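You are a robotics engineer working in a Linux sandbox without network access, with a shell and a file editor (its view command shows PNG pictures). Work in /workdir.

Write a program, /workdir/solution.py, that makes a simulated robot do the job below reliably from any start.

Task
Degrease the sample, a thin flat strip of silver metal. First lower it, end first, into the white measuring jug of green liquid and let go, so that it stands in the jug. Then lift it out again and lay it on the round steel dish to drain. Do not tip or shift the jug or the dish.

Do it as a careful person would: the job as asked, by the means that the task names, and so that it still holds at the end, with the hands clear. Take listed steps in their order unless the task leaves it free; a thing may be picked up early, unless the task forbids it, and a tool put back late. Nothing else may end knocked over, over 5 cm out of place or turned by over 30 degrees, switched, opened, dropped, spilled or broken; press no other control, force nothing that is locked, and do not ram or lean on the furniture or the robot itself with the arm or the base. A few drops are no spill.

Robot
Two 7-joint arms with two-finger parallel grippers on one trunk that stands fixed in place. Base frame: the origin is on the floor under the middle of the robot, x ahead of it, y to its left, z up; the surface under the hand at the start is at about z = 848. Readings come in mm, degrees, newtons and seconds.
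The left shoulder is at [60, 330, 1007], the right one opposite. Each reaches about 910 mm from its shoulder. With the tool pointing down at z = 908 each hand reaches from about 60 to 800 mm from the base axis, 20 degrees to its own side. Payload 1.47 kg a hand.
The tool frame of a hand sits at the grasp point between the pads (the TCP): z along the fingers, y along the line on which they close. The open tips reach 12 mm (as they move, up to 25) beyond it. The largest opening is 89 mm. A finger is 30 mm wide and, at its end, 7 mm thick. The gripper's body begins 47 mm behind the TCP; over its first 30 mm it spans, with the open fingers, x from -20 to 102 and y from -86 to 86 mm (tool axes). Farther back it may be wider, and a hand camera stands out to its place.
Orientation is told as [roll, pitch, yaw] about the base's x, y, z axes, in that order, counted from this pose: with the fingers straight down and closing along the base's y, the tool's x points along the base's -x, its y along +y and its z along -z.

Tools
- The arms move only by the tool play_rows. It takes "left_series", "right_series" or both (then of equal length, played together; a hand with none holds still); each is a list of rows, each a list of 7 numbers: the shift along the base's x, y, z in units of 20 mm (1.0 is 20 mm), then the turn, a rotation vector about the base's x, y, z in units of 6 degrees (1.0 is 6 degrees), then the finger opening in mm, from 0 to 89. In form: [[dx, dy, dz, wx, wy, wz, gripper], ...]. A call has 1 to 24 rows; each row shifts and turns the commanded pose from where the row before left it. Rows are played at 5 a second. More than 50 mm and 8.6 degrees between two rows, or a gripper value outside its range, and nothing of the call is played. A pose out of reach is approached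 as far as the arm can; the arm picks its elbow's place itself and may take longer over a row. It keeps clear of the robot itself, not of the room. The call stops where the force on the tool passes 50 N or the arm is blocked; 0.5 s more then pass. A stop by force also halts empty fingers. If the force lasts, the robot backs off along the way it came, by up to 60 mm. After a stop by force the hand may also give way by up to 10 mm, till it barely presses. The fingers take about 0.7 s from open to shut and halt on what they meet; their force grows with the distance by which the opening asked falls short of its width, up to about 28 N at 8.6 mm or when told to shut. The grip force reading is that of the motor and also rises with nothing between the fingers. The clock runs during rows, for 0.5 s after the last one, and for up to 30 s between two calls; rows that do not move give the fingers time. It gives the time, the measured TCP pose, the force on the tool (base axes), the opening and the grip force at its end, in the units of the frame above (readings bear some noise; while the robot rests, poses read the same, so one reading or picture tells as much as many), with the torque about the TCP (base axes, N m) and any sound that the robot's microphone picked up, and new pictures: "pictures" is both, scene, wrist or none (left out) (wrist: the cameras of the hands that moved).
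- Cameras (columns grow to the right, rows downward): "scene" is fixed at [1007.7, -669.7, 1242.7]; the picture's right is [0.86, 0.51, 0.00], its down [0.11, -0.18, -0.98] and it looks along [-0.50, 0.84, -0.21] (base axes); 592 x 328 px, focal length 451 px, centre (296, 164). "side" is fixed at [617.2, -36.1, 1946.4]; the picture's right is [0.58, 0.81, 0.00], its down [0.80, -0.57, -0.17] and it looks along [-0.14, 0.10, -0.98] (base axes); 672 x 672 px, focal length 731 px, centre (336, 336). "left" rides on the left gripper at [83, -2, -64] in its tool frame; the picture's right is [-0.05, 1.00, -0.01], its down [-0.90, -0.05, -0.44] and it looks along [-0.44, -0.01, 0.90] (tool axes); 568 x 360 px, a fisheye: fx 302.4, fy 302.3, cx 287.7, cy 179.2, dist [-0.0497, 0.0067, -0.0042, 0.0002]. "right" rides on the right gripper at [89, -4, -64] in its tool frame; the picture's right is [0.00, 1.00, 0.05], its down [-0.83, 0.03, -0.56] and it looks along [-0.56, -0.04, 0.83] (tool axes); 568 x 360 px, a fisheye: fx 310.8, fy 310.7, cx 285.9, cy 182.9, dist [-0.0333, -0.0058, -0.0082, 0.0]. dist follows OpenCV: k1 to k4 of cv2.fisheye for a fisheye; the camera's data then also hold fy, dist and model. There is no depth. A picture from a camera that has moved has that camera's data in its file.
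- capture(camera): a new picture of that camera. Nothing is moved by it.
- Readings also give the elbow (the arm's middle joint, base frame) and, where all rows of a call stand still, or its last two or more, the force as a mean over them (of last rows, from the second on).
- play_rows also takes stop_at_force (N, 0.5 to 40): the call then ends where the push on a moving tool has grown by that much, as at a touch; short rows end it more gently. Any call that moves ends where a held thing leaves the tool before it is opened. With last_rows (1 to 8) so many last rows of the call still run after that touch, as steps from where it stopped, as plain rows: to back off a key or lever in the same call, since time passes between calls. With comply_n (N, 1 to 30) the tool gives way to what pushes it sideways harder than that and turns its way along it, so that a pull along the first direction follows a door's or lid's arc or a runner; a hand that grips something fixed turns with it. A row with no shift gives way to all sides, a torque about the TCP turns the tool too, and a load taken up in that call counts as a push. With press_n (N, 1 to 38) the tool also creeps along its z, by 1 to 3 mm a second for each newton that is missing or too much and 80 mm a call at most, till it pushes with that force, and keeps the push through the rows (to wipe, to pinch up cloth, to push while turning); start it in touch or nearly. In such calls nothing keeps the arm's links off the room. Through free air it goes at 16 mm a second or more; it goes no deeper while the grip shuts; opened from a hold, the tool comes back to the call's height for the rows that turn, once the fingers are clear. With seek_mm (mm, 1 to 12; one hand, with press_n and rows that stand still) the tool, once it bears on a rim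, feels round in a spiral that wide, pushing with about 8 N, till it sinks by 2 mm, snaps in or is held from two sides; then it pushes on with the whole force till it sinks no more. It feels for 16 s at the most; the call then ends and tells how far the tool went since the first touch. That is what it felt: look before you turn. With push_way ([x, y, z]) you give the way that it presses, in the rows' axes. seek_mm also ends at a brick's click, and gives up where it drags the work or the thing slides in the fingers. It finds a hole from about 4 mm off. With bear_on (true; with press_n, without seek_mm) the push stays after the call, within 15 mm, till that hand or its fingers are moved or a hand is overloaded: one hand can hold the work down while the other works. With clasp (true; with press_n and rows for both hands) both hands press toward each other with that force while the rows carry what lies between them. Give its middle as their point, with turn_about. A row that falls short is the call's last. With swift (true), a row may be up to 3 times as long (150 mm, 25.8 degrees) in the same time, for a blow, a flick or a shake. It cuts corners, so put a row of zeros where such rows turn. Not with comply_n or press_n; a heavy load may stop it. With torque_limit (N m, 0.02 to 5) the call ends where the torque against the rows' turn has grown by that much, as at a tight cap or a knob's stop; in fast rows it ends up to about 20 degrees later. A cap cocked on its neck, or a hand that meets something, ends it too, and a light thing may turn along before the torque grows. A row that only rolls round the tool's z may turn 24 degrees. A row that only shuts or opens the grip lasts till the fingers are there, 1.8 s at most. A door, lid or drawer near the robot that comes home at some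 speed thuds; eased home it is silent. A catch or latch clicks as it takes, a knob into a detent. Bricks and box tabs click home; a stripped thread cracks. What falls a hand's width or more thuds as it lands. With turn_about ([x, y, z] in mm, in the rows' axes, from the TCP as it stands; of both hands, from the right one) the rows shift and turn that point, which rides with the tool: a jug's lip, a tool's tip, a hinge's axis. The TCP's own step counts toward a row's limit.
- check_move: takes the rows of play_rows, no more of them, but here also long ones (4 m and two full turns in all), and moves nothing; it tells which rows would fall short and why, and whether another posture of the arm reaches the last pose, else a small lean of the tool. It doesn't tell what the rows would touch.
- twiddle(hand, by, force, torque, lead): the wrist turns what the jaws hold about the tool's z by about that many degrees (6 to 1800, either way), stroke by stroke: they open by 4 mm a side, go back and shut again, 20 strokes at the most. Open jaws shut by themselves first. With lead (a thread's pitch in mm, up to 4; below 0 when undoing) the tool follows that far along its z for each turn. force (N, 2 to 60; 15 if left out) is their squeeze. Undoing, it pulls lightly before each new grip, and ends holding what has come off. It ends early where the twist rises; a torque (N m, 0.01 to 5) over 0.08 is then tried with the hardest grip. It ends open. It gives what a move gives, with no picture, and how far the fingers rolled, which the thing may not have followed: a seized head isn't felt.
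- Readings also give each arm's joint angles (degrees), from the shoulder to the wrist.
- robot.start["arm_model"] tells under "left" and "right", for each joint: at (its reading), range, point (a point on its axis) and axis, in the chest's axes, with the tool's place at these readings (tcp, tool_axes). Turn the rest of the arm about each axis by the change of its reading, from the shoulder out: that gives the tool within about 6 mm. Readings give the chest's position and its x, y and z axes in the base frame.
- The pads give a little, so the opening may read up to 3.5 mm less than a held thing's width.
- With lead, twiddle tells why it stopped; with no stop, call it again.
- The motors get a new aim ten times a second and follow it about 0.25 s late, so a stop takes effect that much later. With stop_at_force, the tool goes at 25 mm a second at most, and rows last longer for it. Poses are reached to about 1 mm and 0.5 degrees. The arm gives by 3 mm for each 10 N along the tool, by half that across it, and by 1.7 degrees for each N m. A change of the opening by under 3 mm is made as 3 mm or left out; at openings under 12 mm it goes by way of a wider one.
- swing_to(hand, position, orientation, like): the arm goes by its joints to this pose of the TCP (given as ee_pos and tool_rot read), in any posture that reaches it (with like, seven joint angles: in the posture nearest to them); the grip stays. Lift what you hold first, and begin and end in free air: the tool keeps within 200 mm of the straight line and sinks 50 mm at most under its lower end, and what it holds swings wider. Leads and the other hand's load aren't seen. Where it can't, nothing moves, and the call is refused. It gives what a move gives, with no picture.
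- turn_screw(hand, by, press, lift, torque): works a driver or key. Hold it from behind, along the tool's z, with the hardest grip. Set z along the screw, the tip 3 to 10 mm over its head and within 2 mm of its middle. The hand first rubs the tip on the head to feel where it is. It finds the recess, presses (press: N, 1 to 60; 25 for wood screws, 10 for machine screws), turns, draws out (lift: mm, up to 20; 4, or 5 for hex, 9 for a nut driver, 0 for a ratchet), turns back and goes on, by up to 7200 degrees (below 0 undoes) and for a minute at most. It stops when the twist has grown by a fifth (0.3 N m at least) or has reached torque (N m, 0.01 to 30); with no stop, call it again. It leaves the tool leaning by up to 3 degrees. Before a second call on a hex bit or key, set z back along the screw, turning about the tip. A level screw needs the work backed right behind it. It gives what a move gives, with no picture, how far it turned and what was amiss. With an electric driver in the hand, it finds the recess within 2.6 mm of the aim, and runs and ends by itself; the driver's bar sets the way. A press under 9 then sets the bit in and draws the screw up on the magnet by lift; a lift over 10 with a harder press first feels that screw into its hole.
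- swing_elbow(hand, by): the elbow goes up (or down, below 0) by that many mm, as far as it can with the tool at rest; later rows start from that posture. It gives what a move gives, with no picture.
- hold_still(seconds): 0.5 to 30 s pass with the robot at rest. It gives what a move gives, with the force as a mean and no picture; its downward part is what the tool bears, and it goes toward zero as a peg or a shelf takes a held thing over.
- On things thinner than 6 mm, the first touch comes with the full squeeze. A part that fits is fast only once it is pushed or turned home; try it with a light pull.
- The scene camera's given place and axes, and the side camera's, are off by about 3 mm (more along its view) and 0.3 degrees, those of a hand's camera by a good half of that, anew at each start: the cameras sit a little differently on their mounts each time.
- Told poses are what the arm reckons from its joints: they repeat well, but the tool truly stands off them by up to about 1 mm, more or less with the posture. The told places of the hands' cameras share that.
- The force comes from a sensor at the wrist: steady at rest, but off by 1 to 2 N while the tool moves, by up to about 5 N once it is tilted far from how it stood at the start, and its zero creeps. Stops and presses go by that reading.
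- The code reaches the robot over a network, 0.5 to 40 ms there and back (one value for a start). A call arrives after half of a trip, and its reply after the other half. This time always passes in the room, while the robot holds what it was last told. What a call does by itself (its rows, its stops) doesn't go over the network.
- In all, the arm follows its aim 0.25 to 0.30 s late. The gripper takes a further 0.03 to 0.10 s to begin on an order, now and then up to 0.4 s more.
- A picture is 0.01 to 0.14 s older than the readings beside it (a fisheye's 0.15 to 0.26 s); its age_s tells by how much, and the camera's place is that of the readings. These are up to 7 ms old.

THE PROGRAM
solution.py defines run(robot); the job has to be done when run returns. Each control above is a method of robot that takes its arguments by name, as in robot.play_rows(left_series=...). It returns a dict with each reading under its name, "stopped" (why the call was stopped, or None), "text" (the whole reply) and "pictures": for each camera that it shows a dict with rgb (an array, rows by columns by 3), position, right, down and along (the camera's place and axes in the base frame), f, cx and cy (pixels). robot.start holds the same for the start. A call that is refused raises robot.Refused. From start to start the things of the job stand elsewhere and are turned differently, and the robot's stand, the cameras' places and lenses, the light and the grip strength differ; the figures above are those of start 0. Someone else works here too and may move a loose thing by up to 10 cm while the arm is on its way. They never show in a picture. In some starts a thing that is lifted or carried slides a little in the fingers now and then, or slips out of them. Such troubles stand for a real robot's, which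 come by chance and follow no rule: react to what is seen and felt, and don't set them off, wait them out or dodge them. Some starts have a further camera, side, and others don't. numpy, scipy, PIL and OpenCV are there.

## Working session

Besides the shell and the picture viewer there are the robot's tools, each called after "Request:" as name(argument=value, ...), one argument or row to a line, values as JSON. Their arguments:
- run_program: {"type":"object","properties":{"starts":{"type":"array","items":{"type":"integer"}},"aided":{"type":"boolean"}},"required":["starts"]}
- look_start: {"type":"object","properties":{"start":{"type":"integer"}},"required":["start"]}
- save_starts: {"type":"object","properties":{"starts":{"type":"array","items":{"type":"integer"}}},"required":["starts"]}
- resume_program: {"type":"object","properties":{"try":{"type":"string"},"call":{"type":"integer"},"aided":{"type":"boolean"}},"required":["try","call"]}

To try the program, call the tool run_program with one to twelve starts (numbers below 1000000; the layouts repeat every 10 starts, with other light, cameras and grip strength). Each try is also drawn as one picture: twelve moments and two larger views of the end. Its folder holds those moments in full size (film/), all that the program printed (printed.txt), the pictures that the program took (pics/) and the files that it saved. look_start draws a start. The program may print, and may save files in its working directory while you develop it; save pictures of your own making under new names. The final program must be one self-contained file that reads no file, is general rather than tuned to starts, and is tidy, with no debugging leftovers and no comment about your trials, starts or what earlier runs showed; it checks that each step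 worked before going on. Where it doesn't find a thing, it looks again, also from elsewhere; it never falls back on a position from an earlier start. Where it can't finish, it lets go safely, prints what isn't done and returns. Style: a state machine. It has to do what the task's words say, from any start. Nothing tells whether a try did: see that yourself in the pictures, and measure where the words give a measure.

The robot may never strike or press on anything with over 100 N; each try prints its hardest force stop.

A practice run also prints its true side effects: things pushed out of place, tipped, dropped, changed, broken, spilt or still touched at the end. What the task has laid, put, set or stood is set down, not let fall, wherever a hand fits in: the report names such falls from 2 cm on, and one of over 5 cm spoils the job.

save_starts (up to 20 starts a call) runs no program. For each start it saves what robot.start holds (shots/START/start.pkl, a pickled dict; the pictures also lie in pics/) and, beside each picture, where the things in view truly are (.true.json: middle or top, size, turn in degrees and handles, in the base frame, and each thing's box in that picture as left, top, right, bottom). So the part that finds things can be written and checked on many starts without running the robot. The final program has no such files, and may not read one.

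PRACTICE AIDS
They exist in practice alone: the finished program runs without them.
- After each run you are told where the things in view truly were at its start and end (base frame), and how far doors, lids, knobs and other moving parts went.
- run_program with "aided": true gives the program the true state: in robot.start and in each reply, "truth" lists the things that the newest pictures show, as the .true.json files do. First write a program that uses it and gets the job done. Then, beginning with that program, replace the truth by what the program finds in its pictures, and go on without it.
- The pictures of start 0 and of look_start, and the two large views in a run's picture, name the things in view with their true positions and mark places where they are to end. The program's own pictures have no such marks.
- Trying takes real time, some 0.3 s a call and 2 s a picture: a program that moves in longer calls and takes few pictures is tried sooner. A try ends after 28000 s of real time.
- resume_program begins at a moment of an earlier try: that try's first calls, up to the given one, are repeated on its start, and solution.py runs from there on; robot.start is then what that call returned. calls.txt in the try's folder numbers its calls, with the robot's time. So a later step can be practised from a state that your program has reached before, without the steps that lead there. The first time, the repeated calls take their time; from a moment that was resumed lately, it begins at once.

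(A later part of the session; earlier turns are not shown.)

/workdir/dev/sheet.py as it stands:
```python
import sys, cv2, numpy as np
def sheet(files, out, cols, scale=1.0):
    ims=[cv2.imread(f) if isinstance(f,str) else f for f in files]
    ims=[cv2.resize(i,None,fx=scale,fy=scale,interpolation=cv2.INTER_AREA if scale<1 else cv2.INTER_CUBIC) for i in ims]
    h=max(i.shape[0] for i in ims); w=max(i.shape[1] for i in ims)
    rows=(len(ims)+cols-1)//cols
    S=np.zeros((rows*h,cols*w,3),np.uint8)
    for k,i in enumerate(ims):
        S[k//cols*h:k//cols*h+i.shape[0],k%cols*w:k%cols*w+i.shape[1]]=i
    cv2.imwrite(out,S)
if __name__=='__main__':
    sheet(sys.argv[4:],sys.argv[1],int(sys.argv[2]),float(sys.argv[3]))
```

View /workdir/dev/a.png

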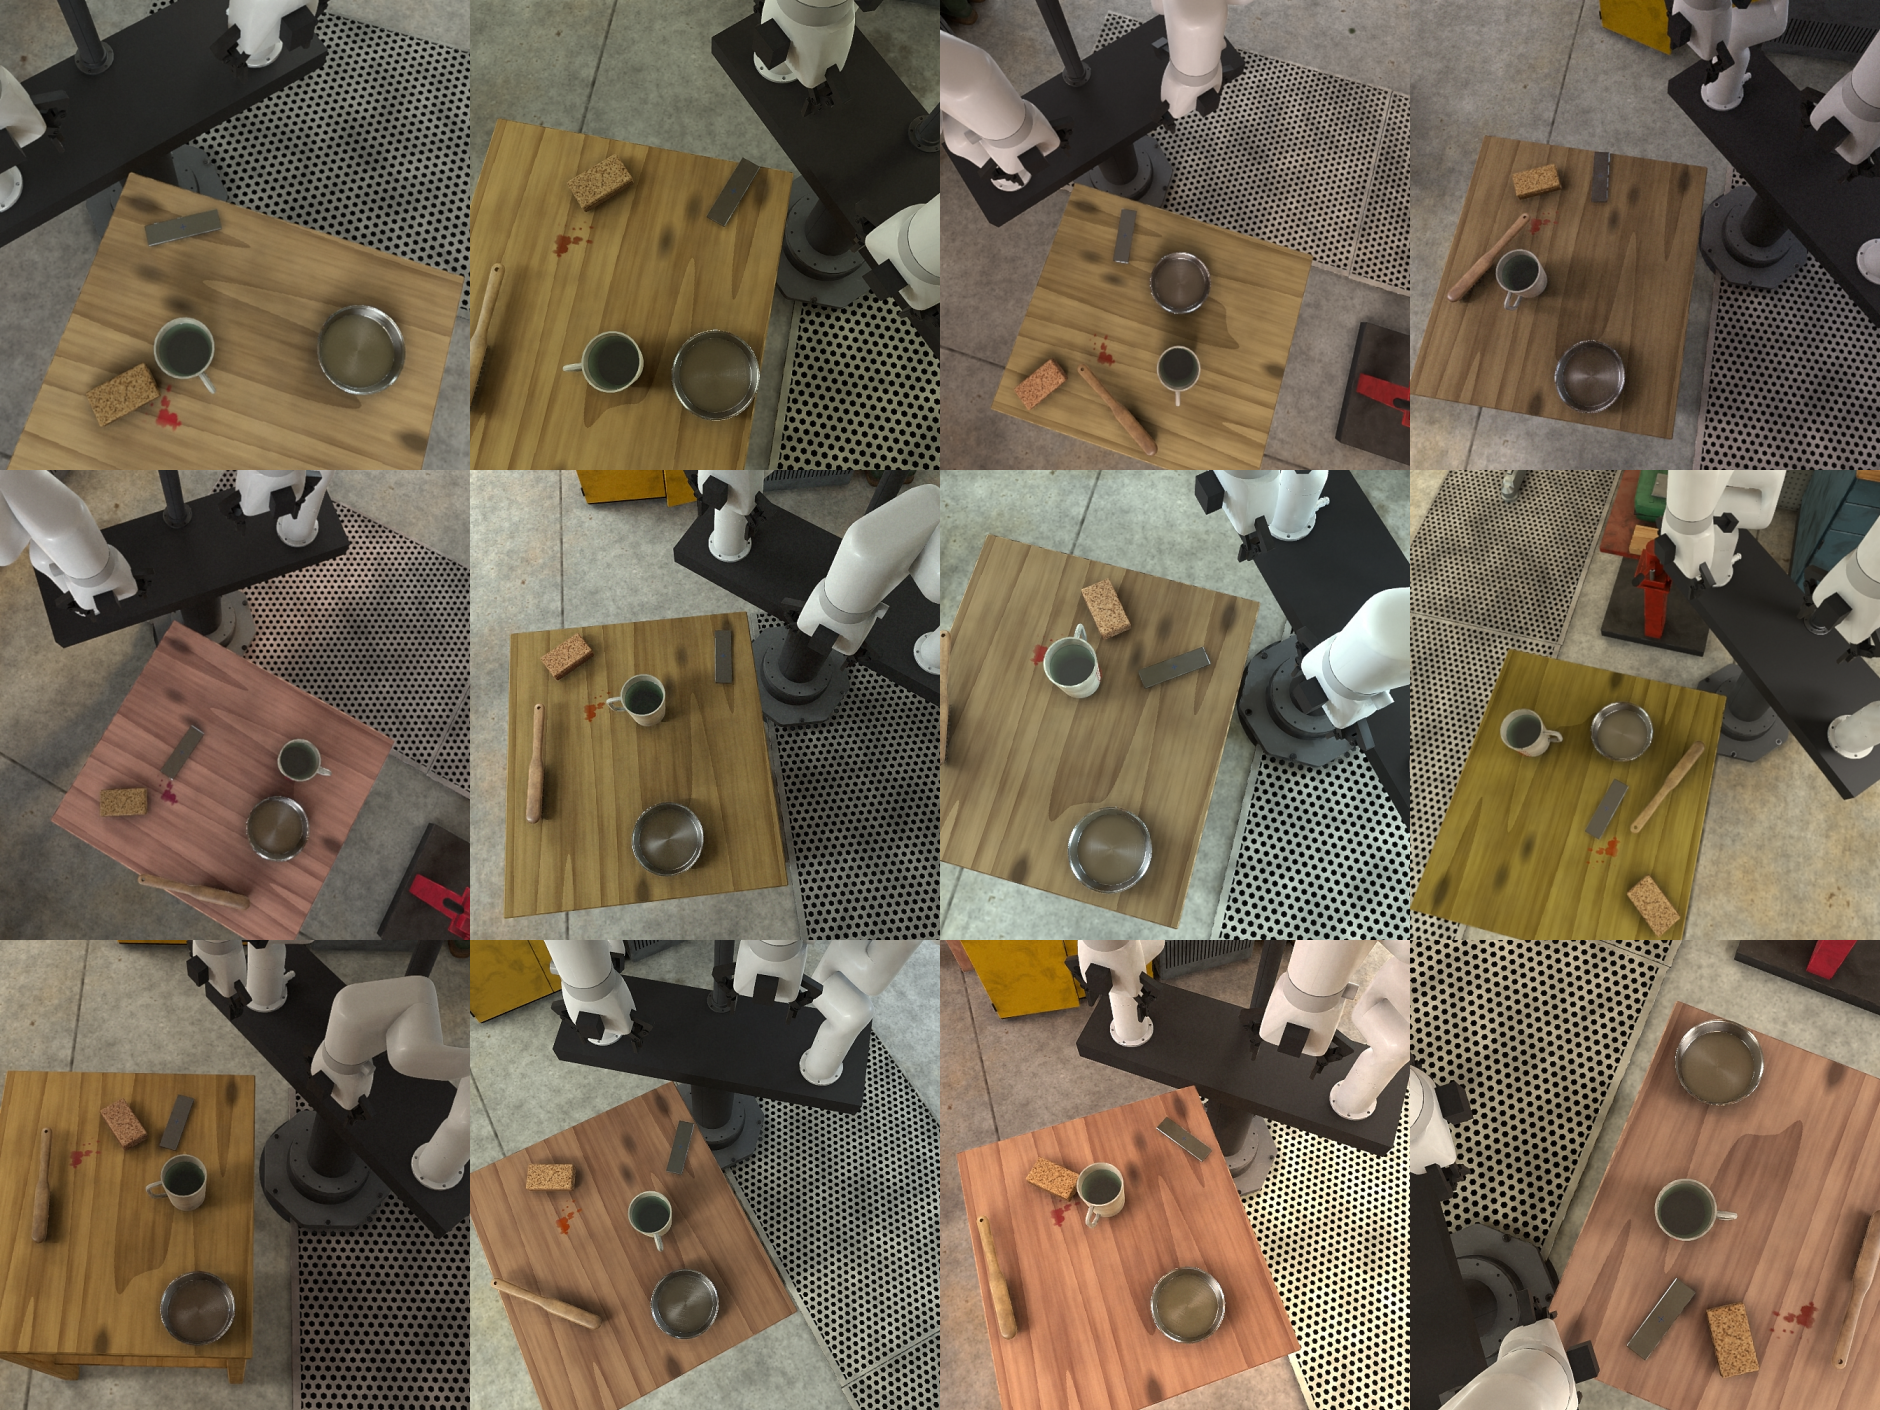

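View /workdir/dev/b.png

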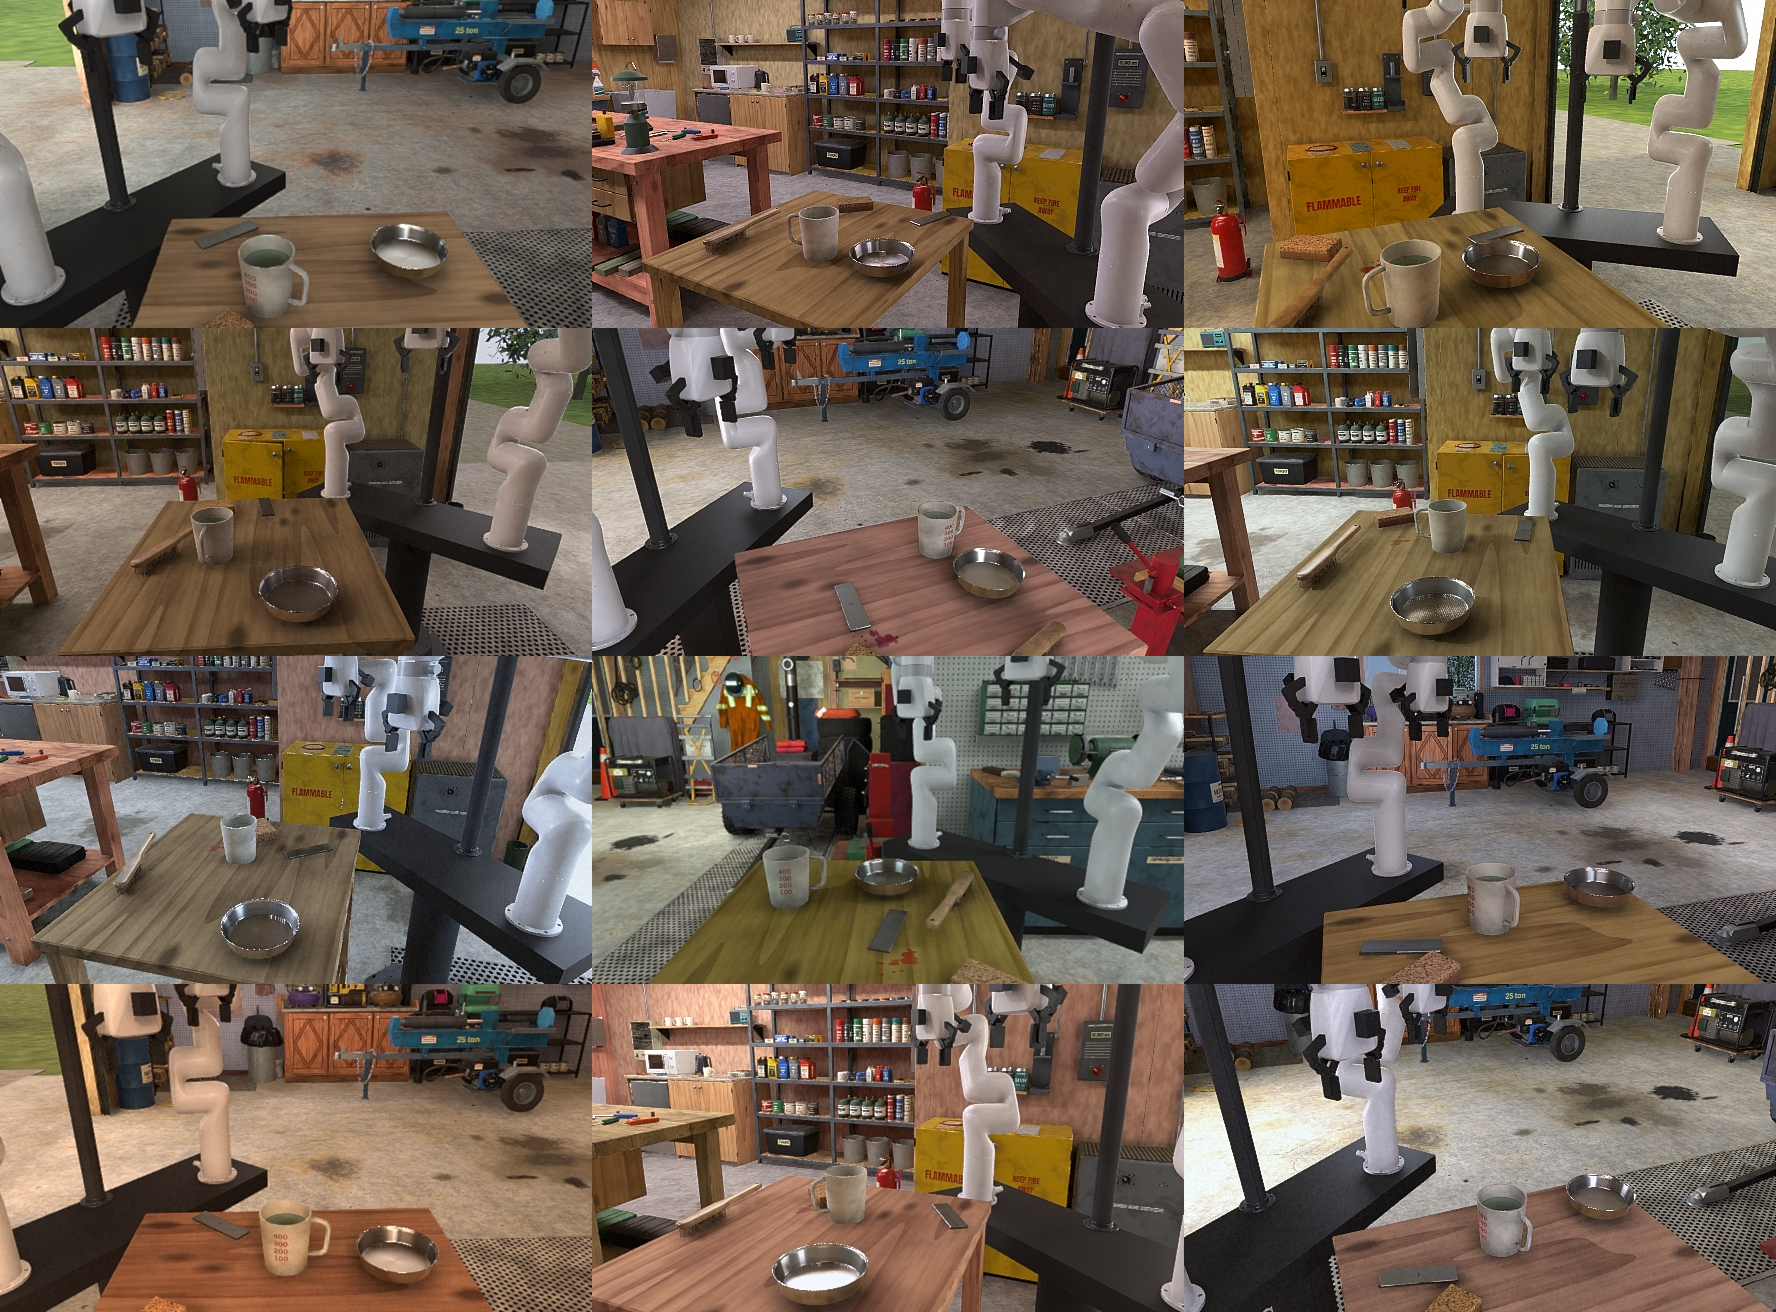

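View /workdir/dev/c.png

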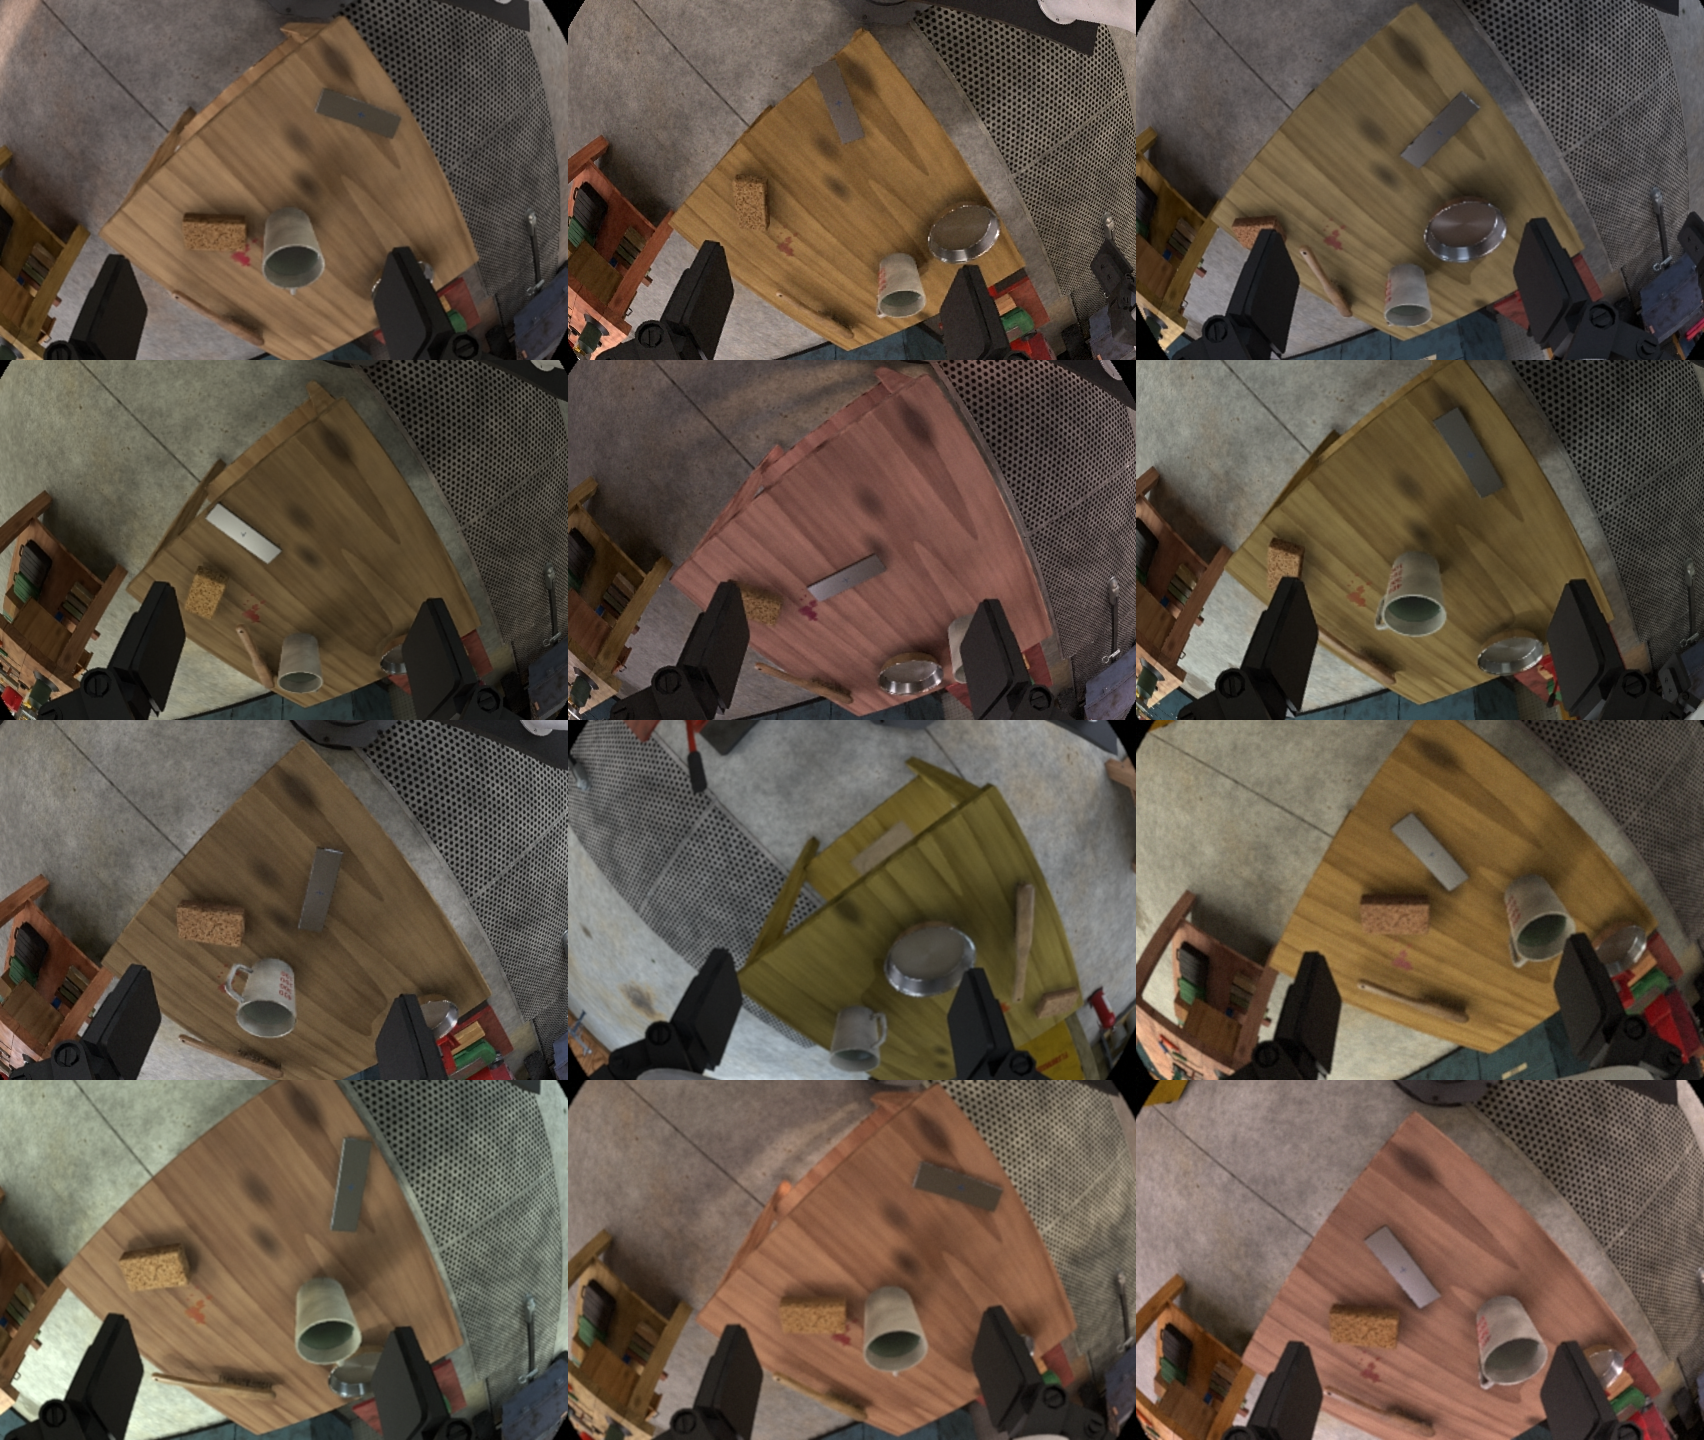

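```bash
cd /workdir; cat > dev/lib.py <<'E'
import numpy as np, cv2, pickle
from scipy.spatial.transform import Rotation as Rot
R0=np.diag([-1.,1,-1])
def rot(axis,deg): 
    a=np.array(axis,float); return Rot.from_rotvec(a/np.linalg.norm(a)*np.radians(deg)).as_matrix()
def tool(yaw,tilt): return rot([0,0,1],yaw)@rot([0,1,0],-tilt)@R0
class Arm:
    def __init__(s,robot,h): s.r=robot; s.h=h; s.last=robot.start; s.g=89 if robot.start[h+'_grip_width']>80 else 0
    @property
    def p(s): return np.array(s.last[s.h+'_ee_pos'])
    @property
    def R(s): return Rot.from_euler('xyz',s.last[s.h+'_tool_rot'],degrees=True).as_matrix()@R0
    def show(s,tag=''):
        l=s.last;h=s.h
        print(tag,'t',l['time'],l[h+'_ee_pos'],l[h+'_tool_rot'],'F',l[h+'_wrist_force'],'T',l[h+'_ft_torque'],'g',l[h+'_grip_width'],l[h+'_finger_force'],l[h+'_joint angles'],l['stopped'])
    def go(s,p,R=None,g=None,v=40,w=8,**kw):
        R=s.R if R is None else R
        if g is not None: s.g=g
        d=np.array(p)-s.p; rv=Rot.from_matrix(R@s.R.T).as_rotvec(degrees=True)
        n=int(max(1,np.ceil(np.linalg.norm(d)/v),np.ceil(np.linalg.norm(rv)/w)))
        row=[*(d/n/20),*(rv/n/6),s.g]
        row=[float(x) for x in row]
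        while n>0:
            k=min(n,24); n-=k
            s.last=s.r.play_rows(**{s.h+'_series':[row]*k},**kw)
            if s.last['stopped']: break
        s.show('go'); return s.last
    def grip(s,g):
        s.g=g; s.last=s.r.play_rows(**{s.h+'_series':[[0]*6+[g]]*2}); s.show('grip')
    def still(s,t=1):
        s.last=s.r.hold_still(seconds=t); s.show('still')
    def cap(s,*cams):
        for c in cams or [s.h]:
            r=s.r.capture(camera=c)
        if 'truth' in r: print('  truth',[(t['name'],t['centre'],t['yaw'],t['tilt'],t['foot_top_z']) for t in r['truth']])
        return r
def truth(r,n):
    return [t for t in r['truth'] if n in t['name']][0]
E
cat > dev/e1.py <<'E'
def run(robot):
    print(robot.start['truth'])
    a=Arm(robot,'right')
    b=truth(robot.start,'bar'); c=np.array(b['centre'])
    r=robot.check_move(right_series=[[25,0,-15,0,0,0,89],[5,0,0,0,0,0,89]]); print(r)
    r=robot.check_move(right_series=[[2,0,-15,0,0,0,89],[0,0,0,0,0,20,89]]); print(r)
    a.go([600,-30,1100],tool(0,0)); r=a.cap(); print(r['text'], r.keys())
    print(a.last['text'])
    a.go([660,-26,1020],tool(0,-20)); a.cap()
    a.go([520,-70,960],tool(25,30)); a.cap()
    a.go([700,30,1020],tool(30,15)); a.cap()
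    a.go([500,-7,1020],tool(0,0))
    a.go([c[0]-55,c[1],950],tool(b['yaw'],0),g=60); a.cap()
    a.go([c[0]-55,c[1],880])
    a.go([c[0]-55,c[1],850],v=2,stop_at_force=4); print(a.last['text']); a.cap('right','scene')
    a.go(a.p+[0,0,4]); a.still()
    a.grip(0);a.still(); a.cap()
    a.go(a.p+[0,0,40],v=10);a.still(); a.cap('right','scene')
    a.go([450,-100,1100],tool(0,45));a.still(); a.cap('right','scene')
    a.go([560,-130,1100],tool(20,80));a.still(); a.cap('right','scene','side','left')
E
cat dev/lib.py dev/e1.py > solution.py
```

```text
(no output)
```

Request:
run_program(
  starts=[0],
  aided=true,
)

```text
start 0: the program ran to its end; ended at 30 s after 36 calls; force stops 0; side effects: flat bar is still touched; picture: runs/002_start0/film.png
truly, at the start (base frame, mm): marked flat bar middle [425.0, -7.0, 851.0], turned -1.0 degrees; measuring jug middle [638.0, -18.0, 903.0], turned 27.0 degrees; steel parts dish middle [794.0, 87.0, 869.0], turned 111.0 degrees
truly, at the end (base frame, mm): marked flat bar middle [590.0, -120.0, 1151.0], turned 20.0 degrees; measuring jug middle [638.0, -18.0, 903.0], turned 27.0 degrees; steel parts dish middle [794.0, 87.0, 869.0], turned 111.0 degrees; sanding block middle [570.0, -299.0, 863.0], turned -78.0 degrees; wire brush middle [856.0, -217.0, 868.0], turned 81.0 degrees
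3, -2.3, 47.5, -130.9] None
grip t 18.5 [370.6, -6.4, 872.8] [-0.2, 0.3, -1.2] F [-0.3, -0.3, -0.4] T [0.03, -0.02, -0.02] g 40.0 27.8 [20.2, 3.9, 26.2, 129.4, -2.3, 47.6, -131.0] None
still t 20.1 [370.6, -6.4, 872.8] [-0.2, 0.3, -1.2] F [0.9, 0.1, -0.5] T [0.0, 0.22, 0.01] g 40.0 27.6 [20.2, 3.9, 26.2, 129.4, -2.3, 47.5, -131.0] None
  truth [('marked flat bar', [425.0, -8.0, 851.0], -1.0, 0, [848.0, 854.0]), ('measuring jug', [638.0, -18.0, 903.0], 27.0, 0, [848.0, 958.0]), ('steel parts dish', [794.0, 87.0, 869.0], 111.0, 0, [848.0, 890.0]), ('sanding block', [570.0, -299.0, 863.0], -78.0, 0, [848.0, 878.0])]
go t 21.5 [370.1, -6.7, 913.0] [-0.2, 0.5, -1.2] F [0.4, -0.4, -2.9] T [0.07, 0.19, 0.0] g 40.0 27.9 [19.9, -0.1, 26.2, 126.2, 0.3, 54.4, -132.9] None
still t 23.0 [370.1, -6.5, 912.8] [-0.2, 0.5, -1.1] F [0.4, -0.4, -2.9] T [0.06, 0.2, 0.0] g 40.0 27.8 [19.9, 0.0, 26.2, 126.2, 0.3, 54.4, -132.9] None
  truth [('marked flat bar', [425.0, -8.0, 891.0], -1.0, 0, [888.0, 894.0]), ('measuring jug', [638.0, -18.0, 903.0], 27.0, 0, [848.0, 958.0]), ('steel parts dish', [794.0, 87.0, 869.0], 111.0, 0, [848.0, 890.0]), ('sanding block', [570.0, -299.0, 863.0], -78.0, 0, [848.0, 878.0])]
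go t 24.9 [449.6, -100.3, 1100.3] [-0.2, -45.5, 0.5] F [0.4, -0.5, -2.7] T [0.01, 0.21, 0.03] g 40.0 28.1 [12.8, -33.0, 22.4, 140.5, -23.0, 34.2, -129.4] None
still t 26.4 [449.8, -100.2, 1100.2] [-0.2, -45.4, 0.5] F [0.4, -0.4, -2.6] T [0.0, 0.21, 0.02] g 40.0 27.4 [12.8, -32.9, 22.4, 140.3, -23.0, 34.4, -129.5] None
  truth [('marked flat bar', [504.0, -100.0, 1124.0], 1.0, 46, [1072.0, 1176.0]), ('measuring jug', [638.0, -18.0, 903.0], 27.0, 0, [848.0, 958.0]), ('steel parts dish', [794.0, 87.0, 869.0], 111.0, 0, [848.0, 890.0]), ('sanding block', [570.0, -299.0, 863.0], -78.0, 0, [848.0, 878.0])]
go t 28.2 [560.9, -130.4, 1100.0] [0.3, -79.9, 19.8] F [-0.4, -0.5, -2.5] T [-0.08, 0.15, -0.01] g 40.0 27.8 [-64.7, -29.3, 71.6, 148.7, -24.6, -49.4, -137.3] None
still t 29.7 [560.8, -130.5, 1100.2] [0.4, -79.9, 19.6] F [-0.4, -0.2, -2.6] T [-0.08, 0.13, -0.03] g 40.0 27.7 [-64.6, -29.4, 71.5, 148.7, -24.7, -49.3, -137.3] None
  truth [('marked flat bar', [590.0, -120.0, 1151.0], 20.0, 80, [1081.0, 1220.0]), ('measuring jug', [638.0, -18.0, 903.0], 27.0, 0, [848.0, 958.0]), ('steel parts dish', [794.0, 87.0, 869.0], 111.0, 0, [848.0, 890.0]), ('sanding block', [570.0, -299.0, 863.0], -78.0, 0, [848.0, 878.0]), ('wire brush', [856.0, -217.0, 868.0], 81.0, 0, [848.0, 888.0])]
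```

```bash
cd /workdir/runs/002_start0; grep -v truth printed.txt | cut -c1-900 | head -80; ls pics | grep png; cd ../..; python3 dev/sheet.py dev/a.png 3 1.1 runs/002_start0/pics/*_right.png
```

```text
[{'name': 'marked flat bar', 'centre': [425.0, -7.0, 851.0], 'size': [140.0, 40.0, 6.0], 'yaw': -1.0, 'tilt': 0, 'foot_top_z': [848.0, 854.0]}, {'name': 'measuring jug', 'centre': [638.0, -18.0, 903.0], 'size': [132.0, 96.0, 110.0], 'yaw': 27.0, 'tilt': 0, 'foot_top_z': [848.0, 958.0]}, {'name': 'steel parts dish', 'centre': [794.0, 87.0, 869.0], 'size': [150.0, 146.0, 42.0], 'yaw': 111.0, 'tilt': 0, 'foot_top_z': [848.0, 890.0]}]
go t 2.6 [599.7, -29.8, 1099.3] [-0.1, 0.1, 0.1] F [0.1, -0.1, -0.9] T [0.01, 0.0, 0.0] g 89.0 0.0 [43.2, 40.0, -33.1, 41.9, 21.0, 102.3, -158.8] None
time: 2.6
left_ee_pos: [280.4, 156.0, 1279.0]
left_tool_rot: [0.0, 0.0, 0.0]
left_wrist_force: [-0.1, 0.1, 0.3]
left_ft_torque: [0.0, -0.01, 0.0]
left_grip_width: 89.0
left_finger_force: 0.1
left_joint angles: [55.3, -22.9, -10.0, 84.6, -4.4, 117.9, -135.9]
left_elbow: [30.1, 389.8, 1296.9]
right_ee_pos: [599.7, -29.8, 1099.3]
right_tool_rot: [-0.1, 0.1, 0.1]
right_wrist_force: [0.1, -0.1, -0.9]
right_ft_torque: [0.01, 0.0, 0.0]
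right_grip_width: 89.0
right_finger_force: 0.0
right_joint angles: [43.2, 40.0, -33.1, 41.9, 21.0, 102.3, -158.8]
right_elbow: [241.2, -198.9, 1202.9]
right joints allow a turn about the tool's z of: [340.0, -20.0]
chest position: [0.1, -0.1, 1007.2]
chest axes: [[1.0, 0.0001, -0.0001], [-0.0001, 1.0, 0.0], [0.0001, 0.0, 1.0]]
go t 3.8 [606.2, -29.5, 1090.7] [0.1, 2.5, -0.1] F [0.1, 0.0, 0.2] T [0.01, 0.04, 0.0] g 89.0 0.1 [34.6, 49.1, -26.4, 24.5, 21.9, 110.6, -156.1] None
go t 5.8 [520.2, -70.7, 959.4] [-0.1, -30.2, 25.2] F [0.3, -0.8, 0.1] T [0.06, 0.08, 0.06] g 89.0 0.1 [54.1, -4.6, -24.7, 135.4, -12.1, 19.0, -165.9] None
go t 8.1 [700.6, 30.7, 1019.3] [-0.1, -14.7, 30.1] F [0.3, -0.2, -0.2] T [0.02, 0.03, 0.01] g 89.0 0.0 [21.8, 50.8, 20.3, 39.2, -16.8, 77.0, -175.5] None
go t 9.9 [498.8, -7.6, 1019.7] [0.1, -0.3, -0.2] F [-0.7, 0.4, -0.2] T [-0.04, -0.08, 0.0] g 89.0 0.1 [17.2, 13.8, 21.9, 92.2, -5.4, 74.8, -139.8] None
go t 11.5 [370.5, -7.5, 950.4] [-0.2, 0.2, -1.2] F [0.0, -0.1, -0.3] T [0.02, 0.01, 0.0] g 60.2 0.1 [19.8, -3.2, 25.9, 122.9, 1.6, 60.2, -134.0] None
go t 12.5 [370.1, -6.8, 880.2] [-0.3, 0.3, -1.1] F [0.0, -0.5, 0.0] T [0.07, 0.0, 0.0] g 60.2 0.2 [20.2, 3.0, 26.2, 128.9, -1.7, 48.8, -131.3] None
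go t 14.8 [370.6, -5.8, 869.3] [-0.2, 0.2, -1.2] F [-0.3, -0.9, 1.2] T [0.08, -0.04, 0.0] g 60.2 0.0 [20.2, 4.4, 26.2, 129.5, -2.6, 46.9, -130.7] stopped in row 9 (right hand): the force on the tool changed by as much as was asked; the commanded pose now lies on the row's line, as far along as the tool got
time: 14.8
left_ee_pos: [280.2, 156.0, 1279.0]
left_tool_rot: [0.0, 0.0, 0.0]
left_wrist_force: [-0.2, -0.4, 0.0]
left_ft_torque: [0.05, -0.02, 0.0]
left_grip_width: 89.0
left_finger_force: 0.0
left_joint angles: [55.3, -22.9, -10.0, 84.6, -4.4, 117.9, -135.9]
left_elbow: [30.1, 389.8, 1296.9]
right_ee_pos: [370.6, -5.8, 869.3]
right_tool_rot: [-0.2, 0.2, -1.2]
right_wrist_force: [-0.3, -0.9, 1.2]
right_ft_torque: [0.08, -0.04, 0.0]
right_grip_width: 60.2
right_finger_force: 0.0
right_joint angles: [20.2, 4.4, 26.2, 129.5, -2.6, 46.9, -130.7]
right_elbow: [116.7, -283.8, 1295.9]
right joints allow a turn about the tool's z of: [300.0, -40.0]
chest position: [0.0, -0.1, 1007.2]
chest axes: [[1.0, 0.0, 0.0], [0.0, 1.0, 0.0], [0.0, 0.0, 1.0]]
stopped in row 9 (right hand): the force on the tool changed by as much as was asked; the commanded pose now lies on the row's line, as far along as the tool got
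go t 15.6 [370.4, -5.9, 872.9] [-0.2, 0.3, -1.2] F [0.2, 0.0, 0.0] T [0.0, 0.03, 0.0] g 60.2 0.0 [20.2, 3.9, 26.2, 129.3, -2.3, 47.5, -130.9] None
still t 17.2 [370.6, -5.9, 872.8] [-0.2, 0.3, -1.2] F [0.3, 0.1, -0.1] T [-0.01, 0.04, 0.0] g 60.2 0.1 [20.2, 3.9, 26.2, 129.3, -2.3, 47.5, -130.9] None
grip t 18.5 [370.6, -6.4, 872.8] [-0.2, 0.3, -1.2] F [-0.3, -0.3, -0.4] T [0.03, -0.02, -0.02] g 40.0 27.8 [20.2, 3.9, 26.2, 129.4, -2.3, 47.6, -131.0] None
still t 20.1 [370.6, -6.4, 872.8] [-0.2, 0.3, -1.2] F [0.9, 0.1, -0.5] T [0.0, 0.22, 0.01] g 40.0 27.6 [20.2, 3.9, 26.2, 129.4, -2.3, 47.5, -131.0] None
go t 21.5 [370.1, -6.7, 913.0] [-0.2, 0.5, -1.2] F [0.4, -0.4, -2.9] T [0.07, 0.19, 0.0] g 40.0 27.9 [19.9, -0.1, 26.2, 126.2, 0.3, 54.4, -132.9] None
still t 23.0 [370.1, -6.5, 912.8] [-0.2, 0.5, -1.1] F [0.4, -0.4, -2.9] T [0.06, 0.2, 0.0] g 40.0 27.8 [19.9, 0.0, 26.2, 126.2, 0.3, 54.4, -132.9] None
go t 24.9 [449.6, -100.3, 1100.3] [-0.2, -45.5, 0.5] F [0.4, -0.5, -2.7] T [0.01, 0.21, 0.03] g 40.0 28.1 [12.8, -33.0, 22.4, 140.5, -23.0, 34.2, -129.4] None
still t 26.4 [449.8, -100.2, 1100.2] [-0.2, -45.4, 0.5] F [0.4, -0.4, -2.6] T [0.0, 0.21, 0.02] g 40.0 27.4 [12.8, -32.9, 22.4, 140.3, -23.0, 34.4, -129.5] None
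go t 28.2 [560.9, -130.4, 1100.0] [0.3, -79.9, 19.8] F [-0.4, -0.5, -2.5] T [-0.08, 0.15, -0.01] g 40.0 27.8 [-64.7, -29.3, 71.6, 148.7, -24.6, -49.4, -137.3] None
still t 29.7 [560.8, -130.5, 1100.2] [0.4, -79.9, 19.6] F [-0.4, -0.2, -2.6] T [-0.08, 0.13, -0.03] g 40.0 27.7 [-64.6, -29.4, 71.5, 148.7, -24.7, -49.3, -137.3] None
000_left.png
000_right.png
000_scene.png
000_side.png
004_right.png
006_right.png
009_right.png
011_right.png
015_right.png
018_right.png
019_scene.png
025_right.png
028_right.png
029_scene.png
032_right.png
033_scene.png
036_right.png
037_scene.png
038_side.png
039_left.png
```

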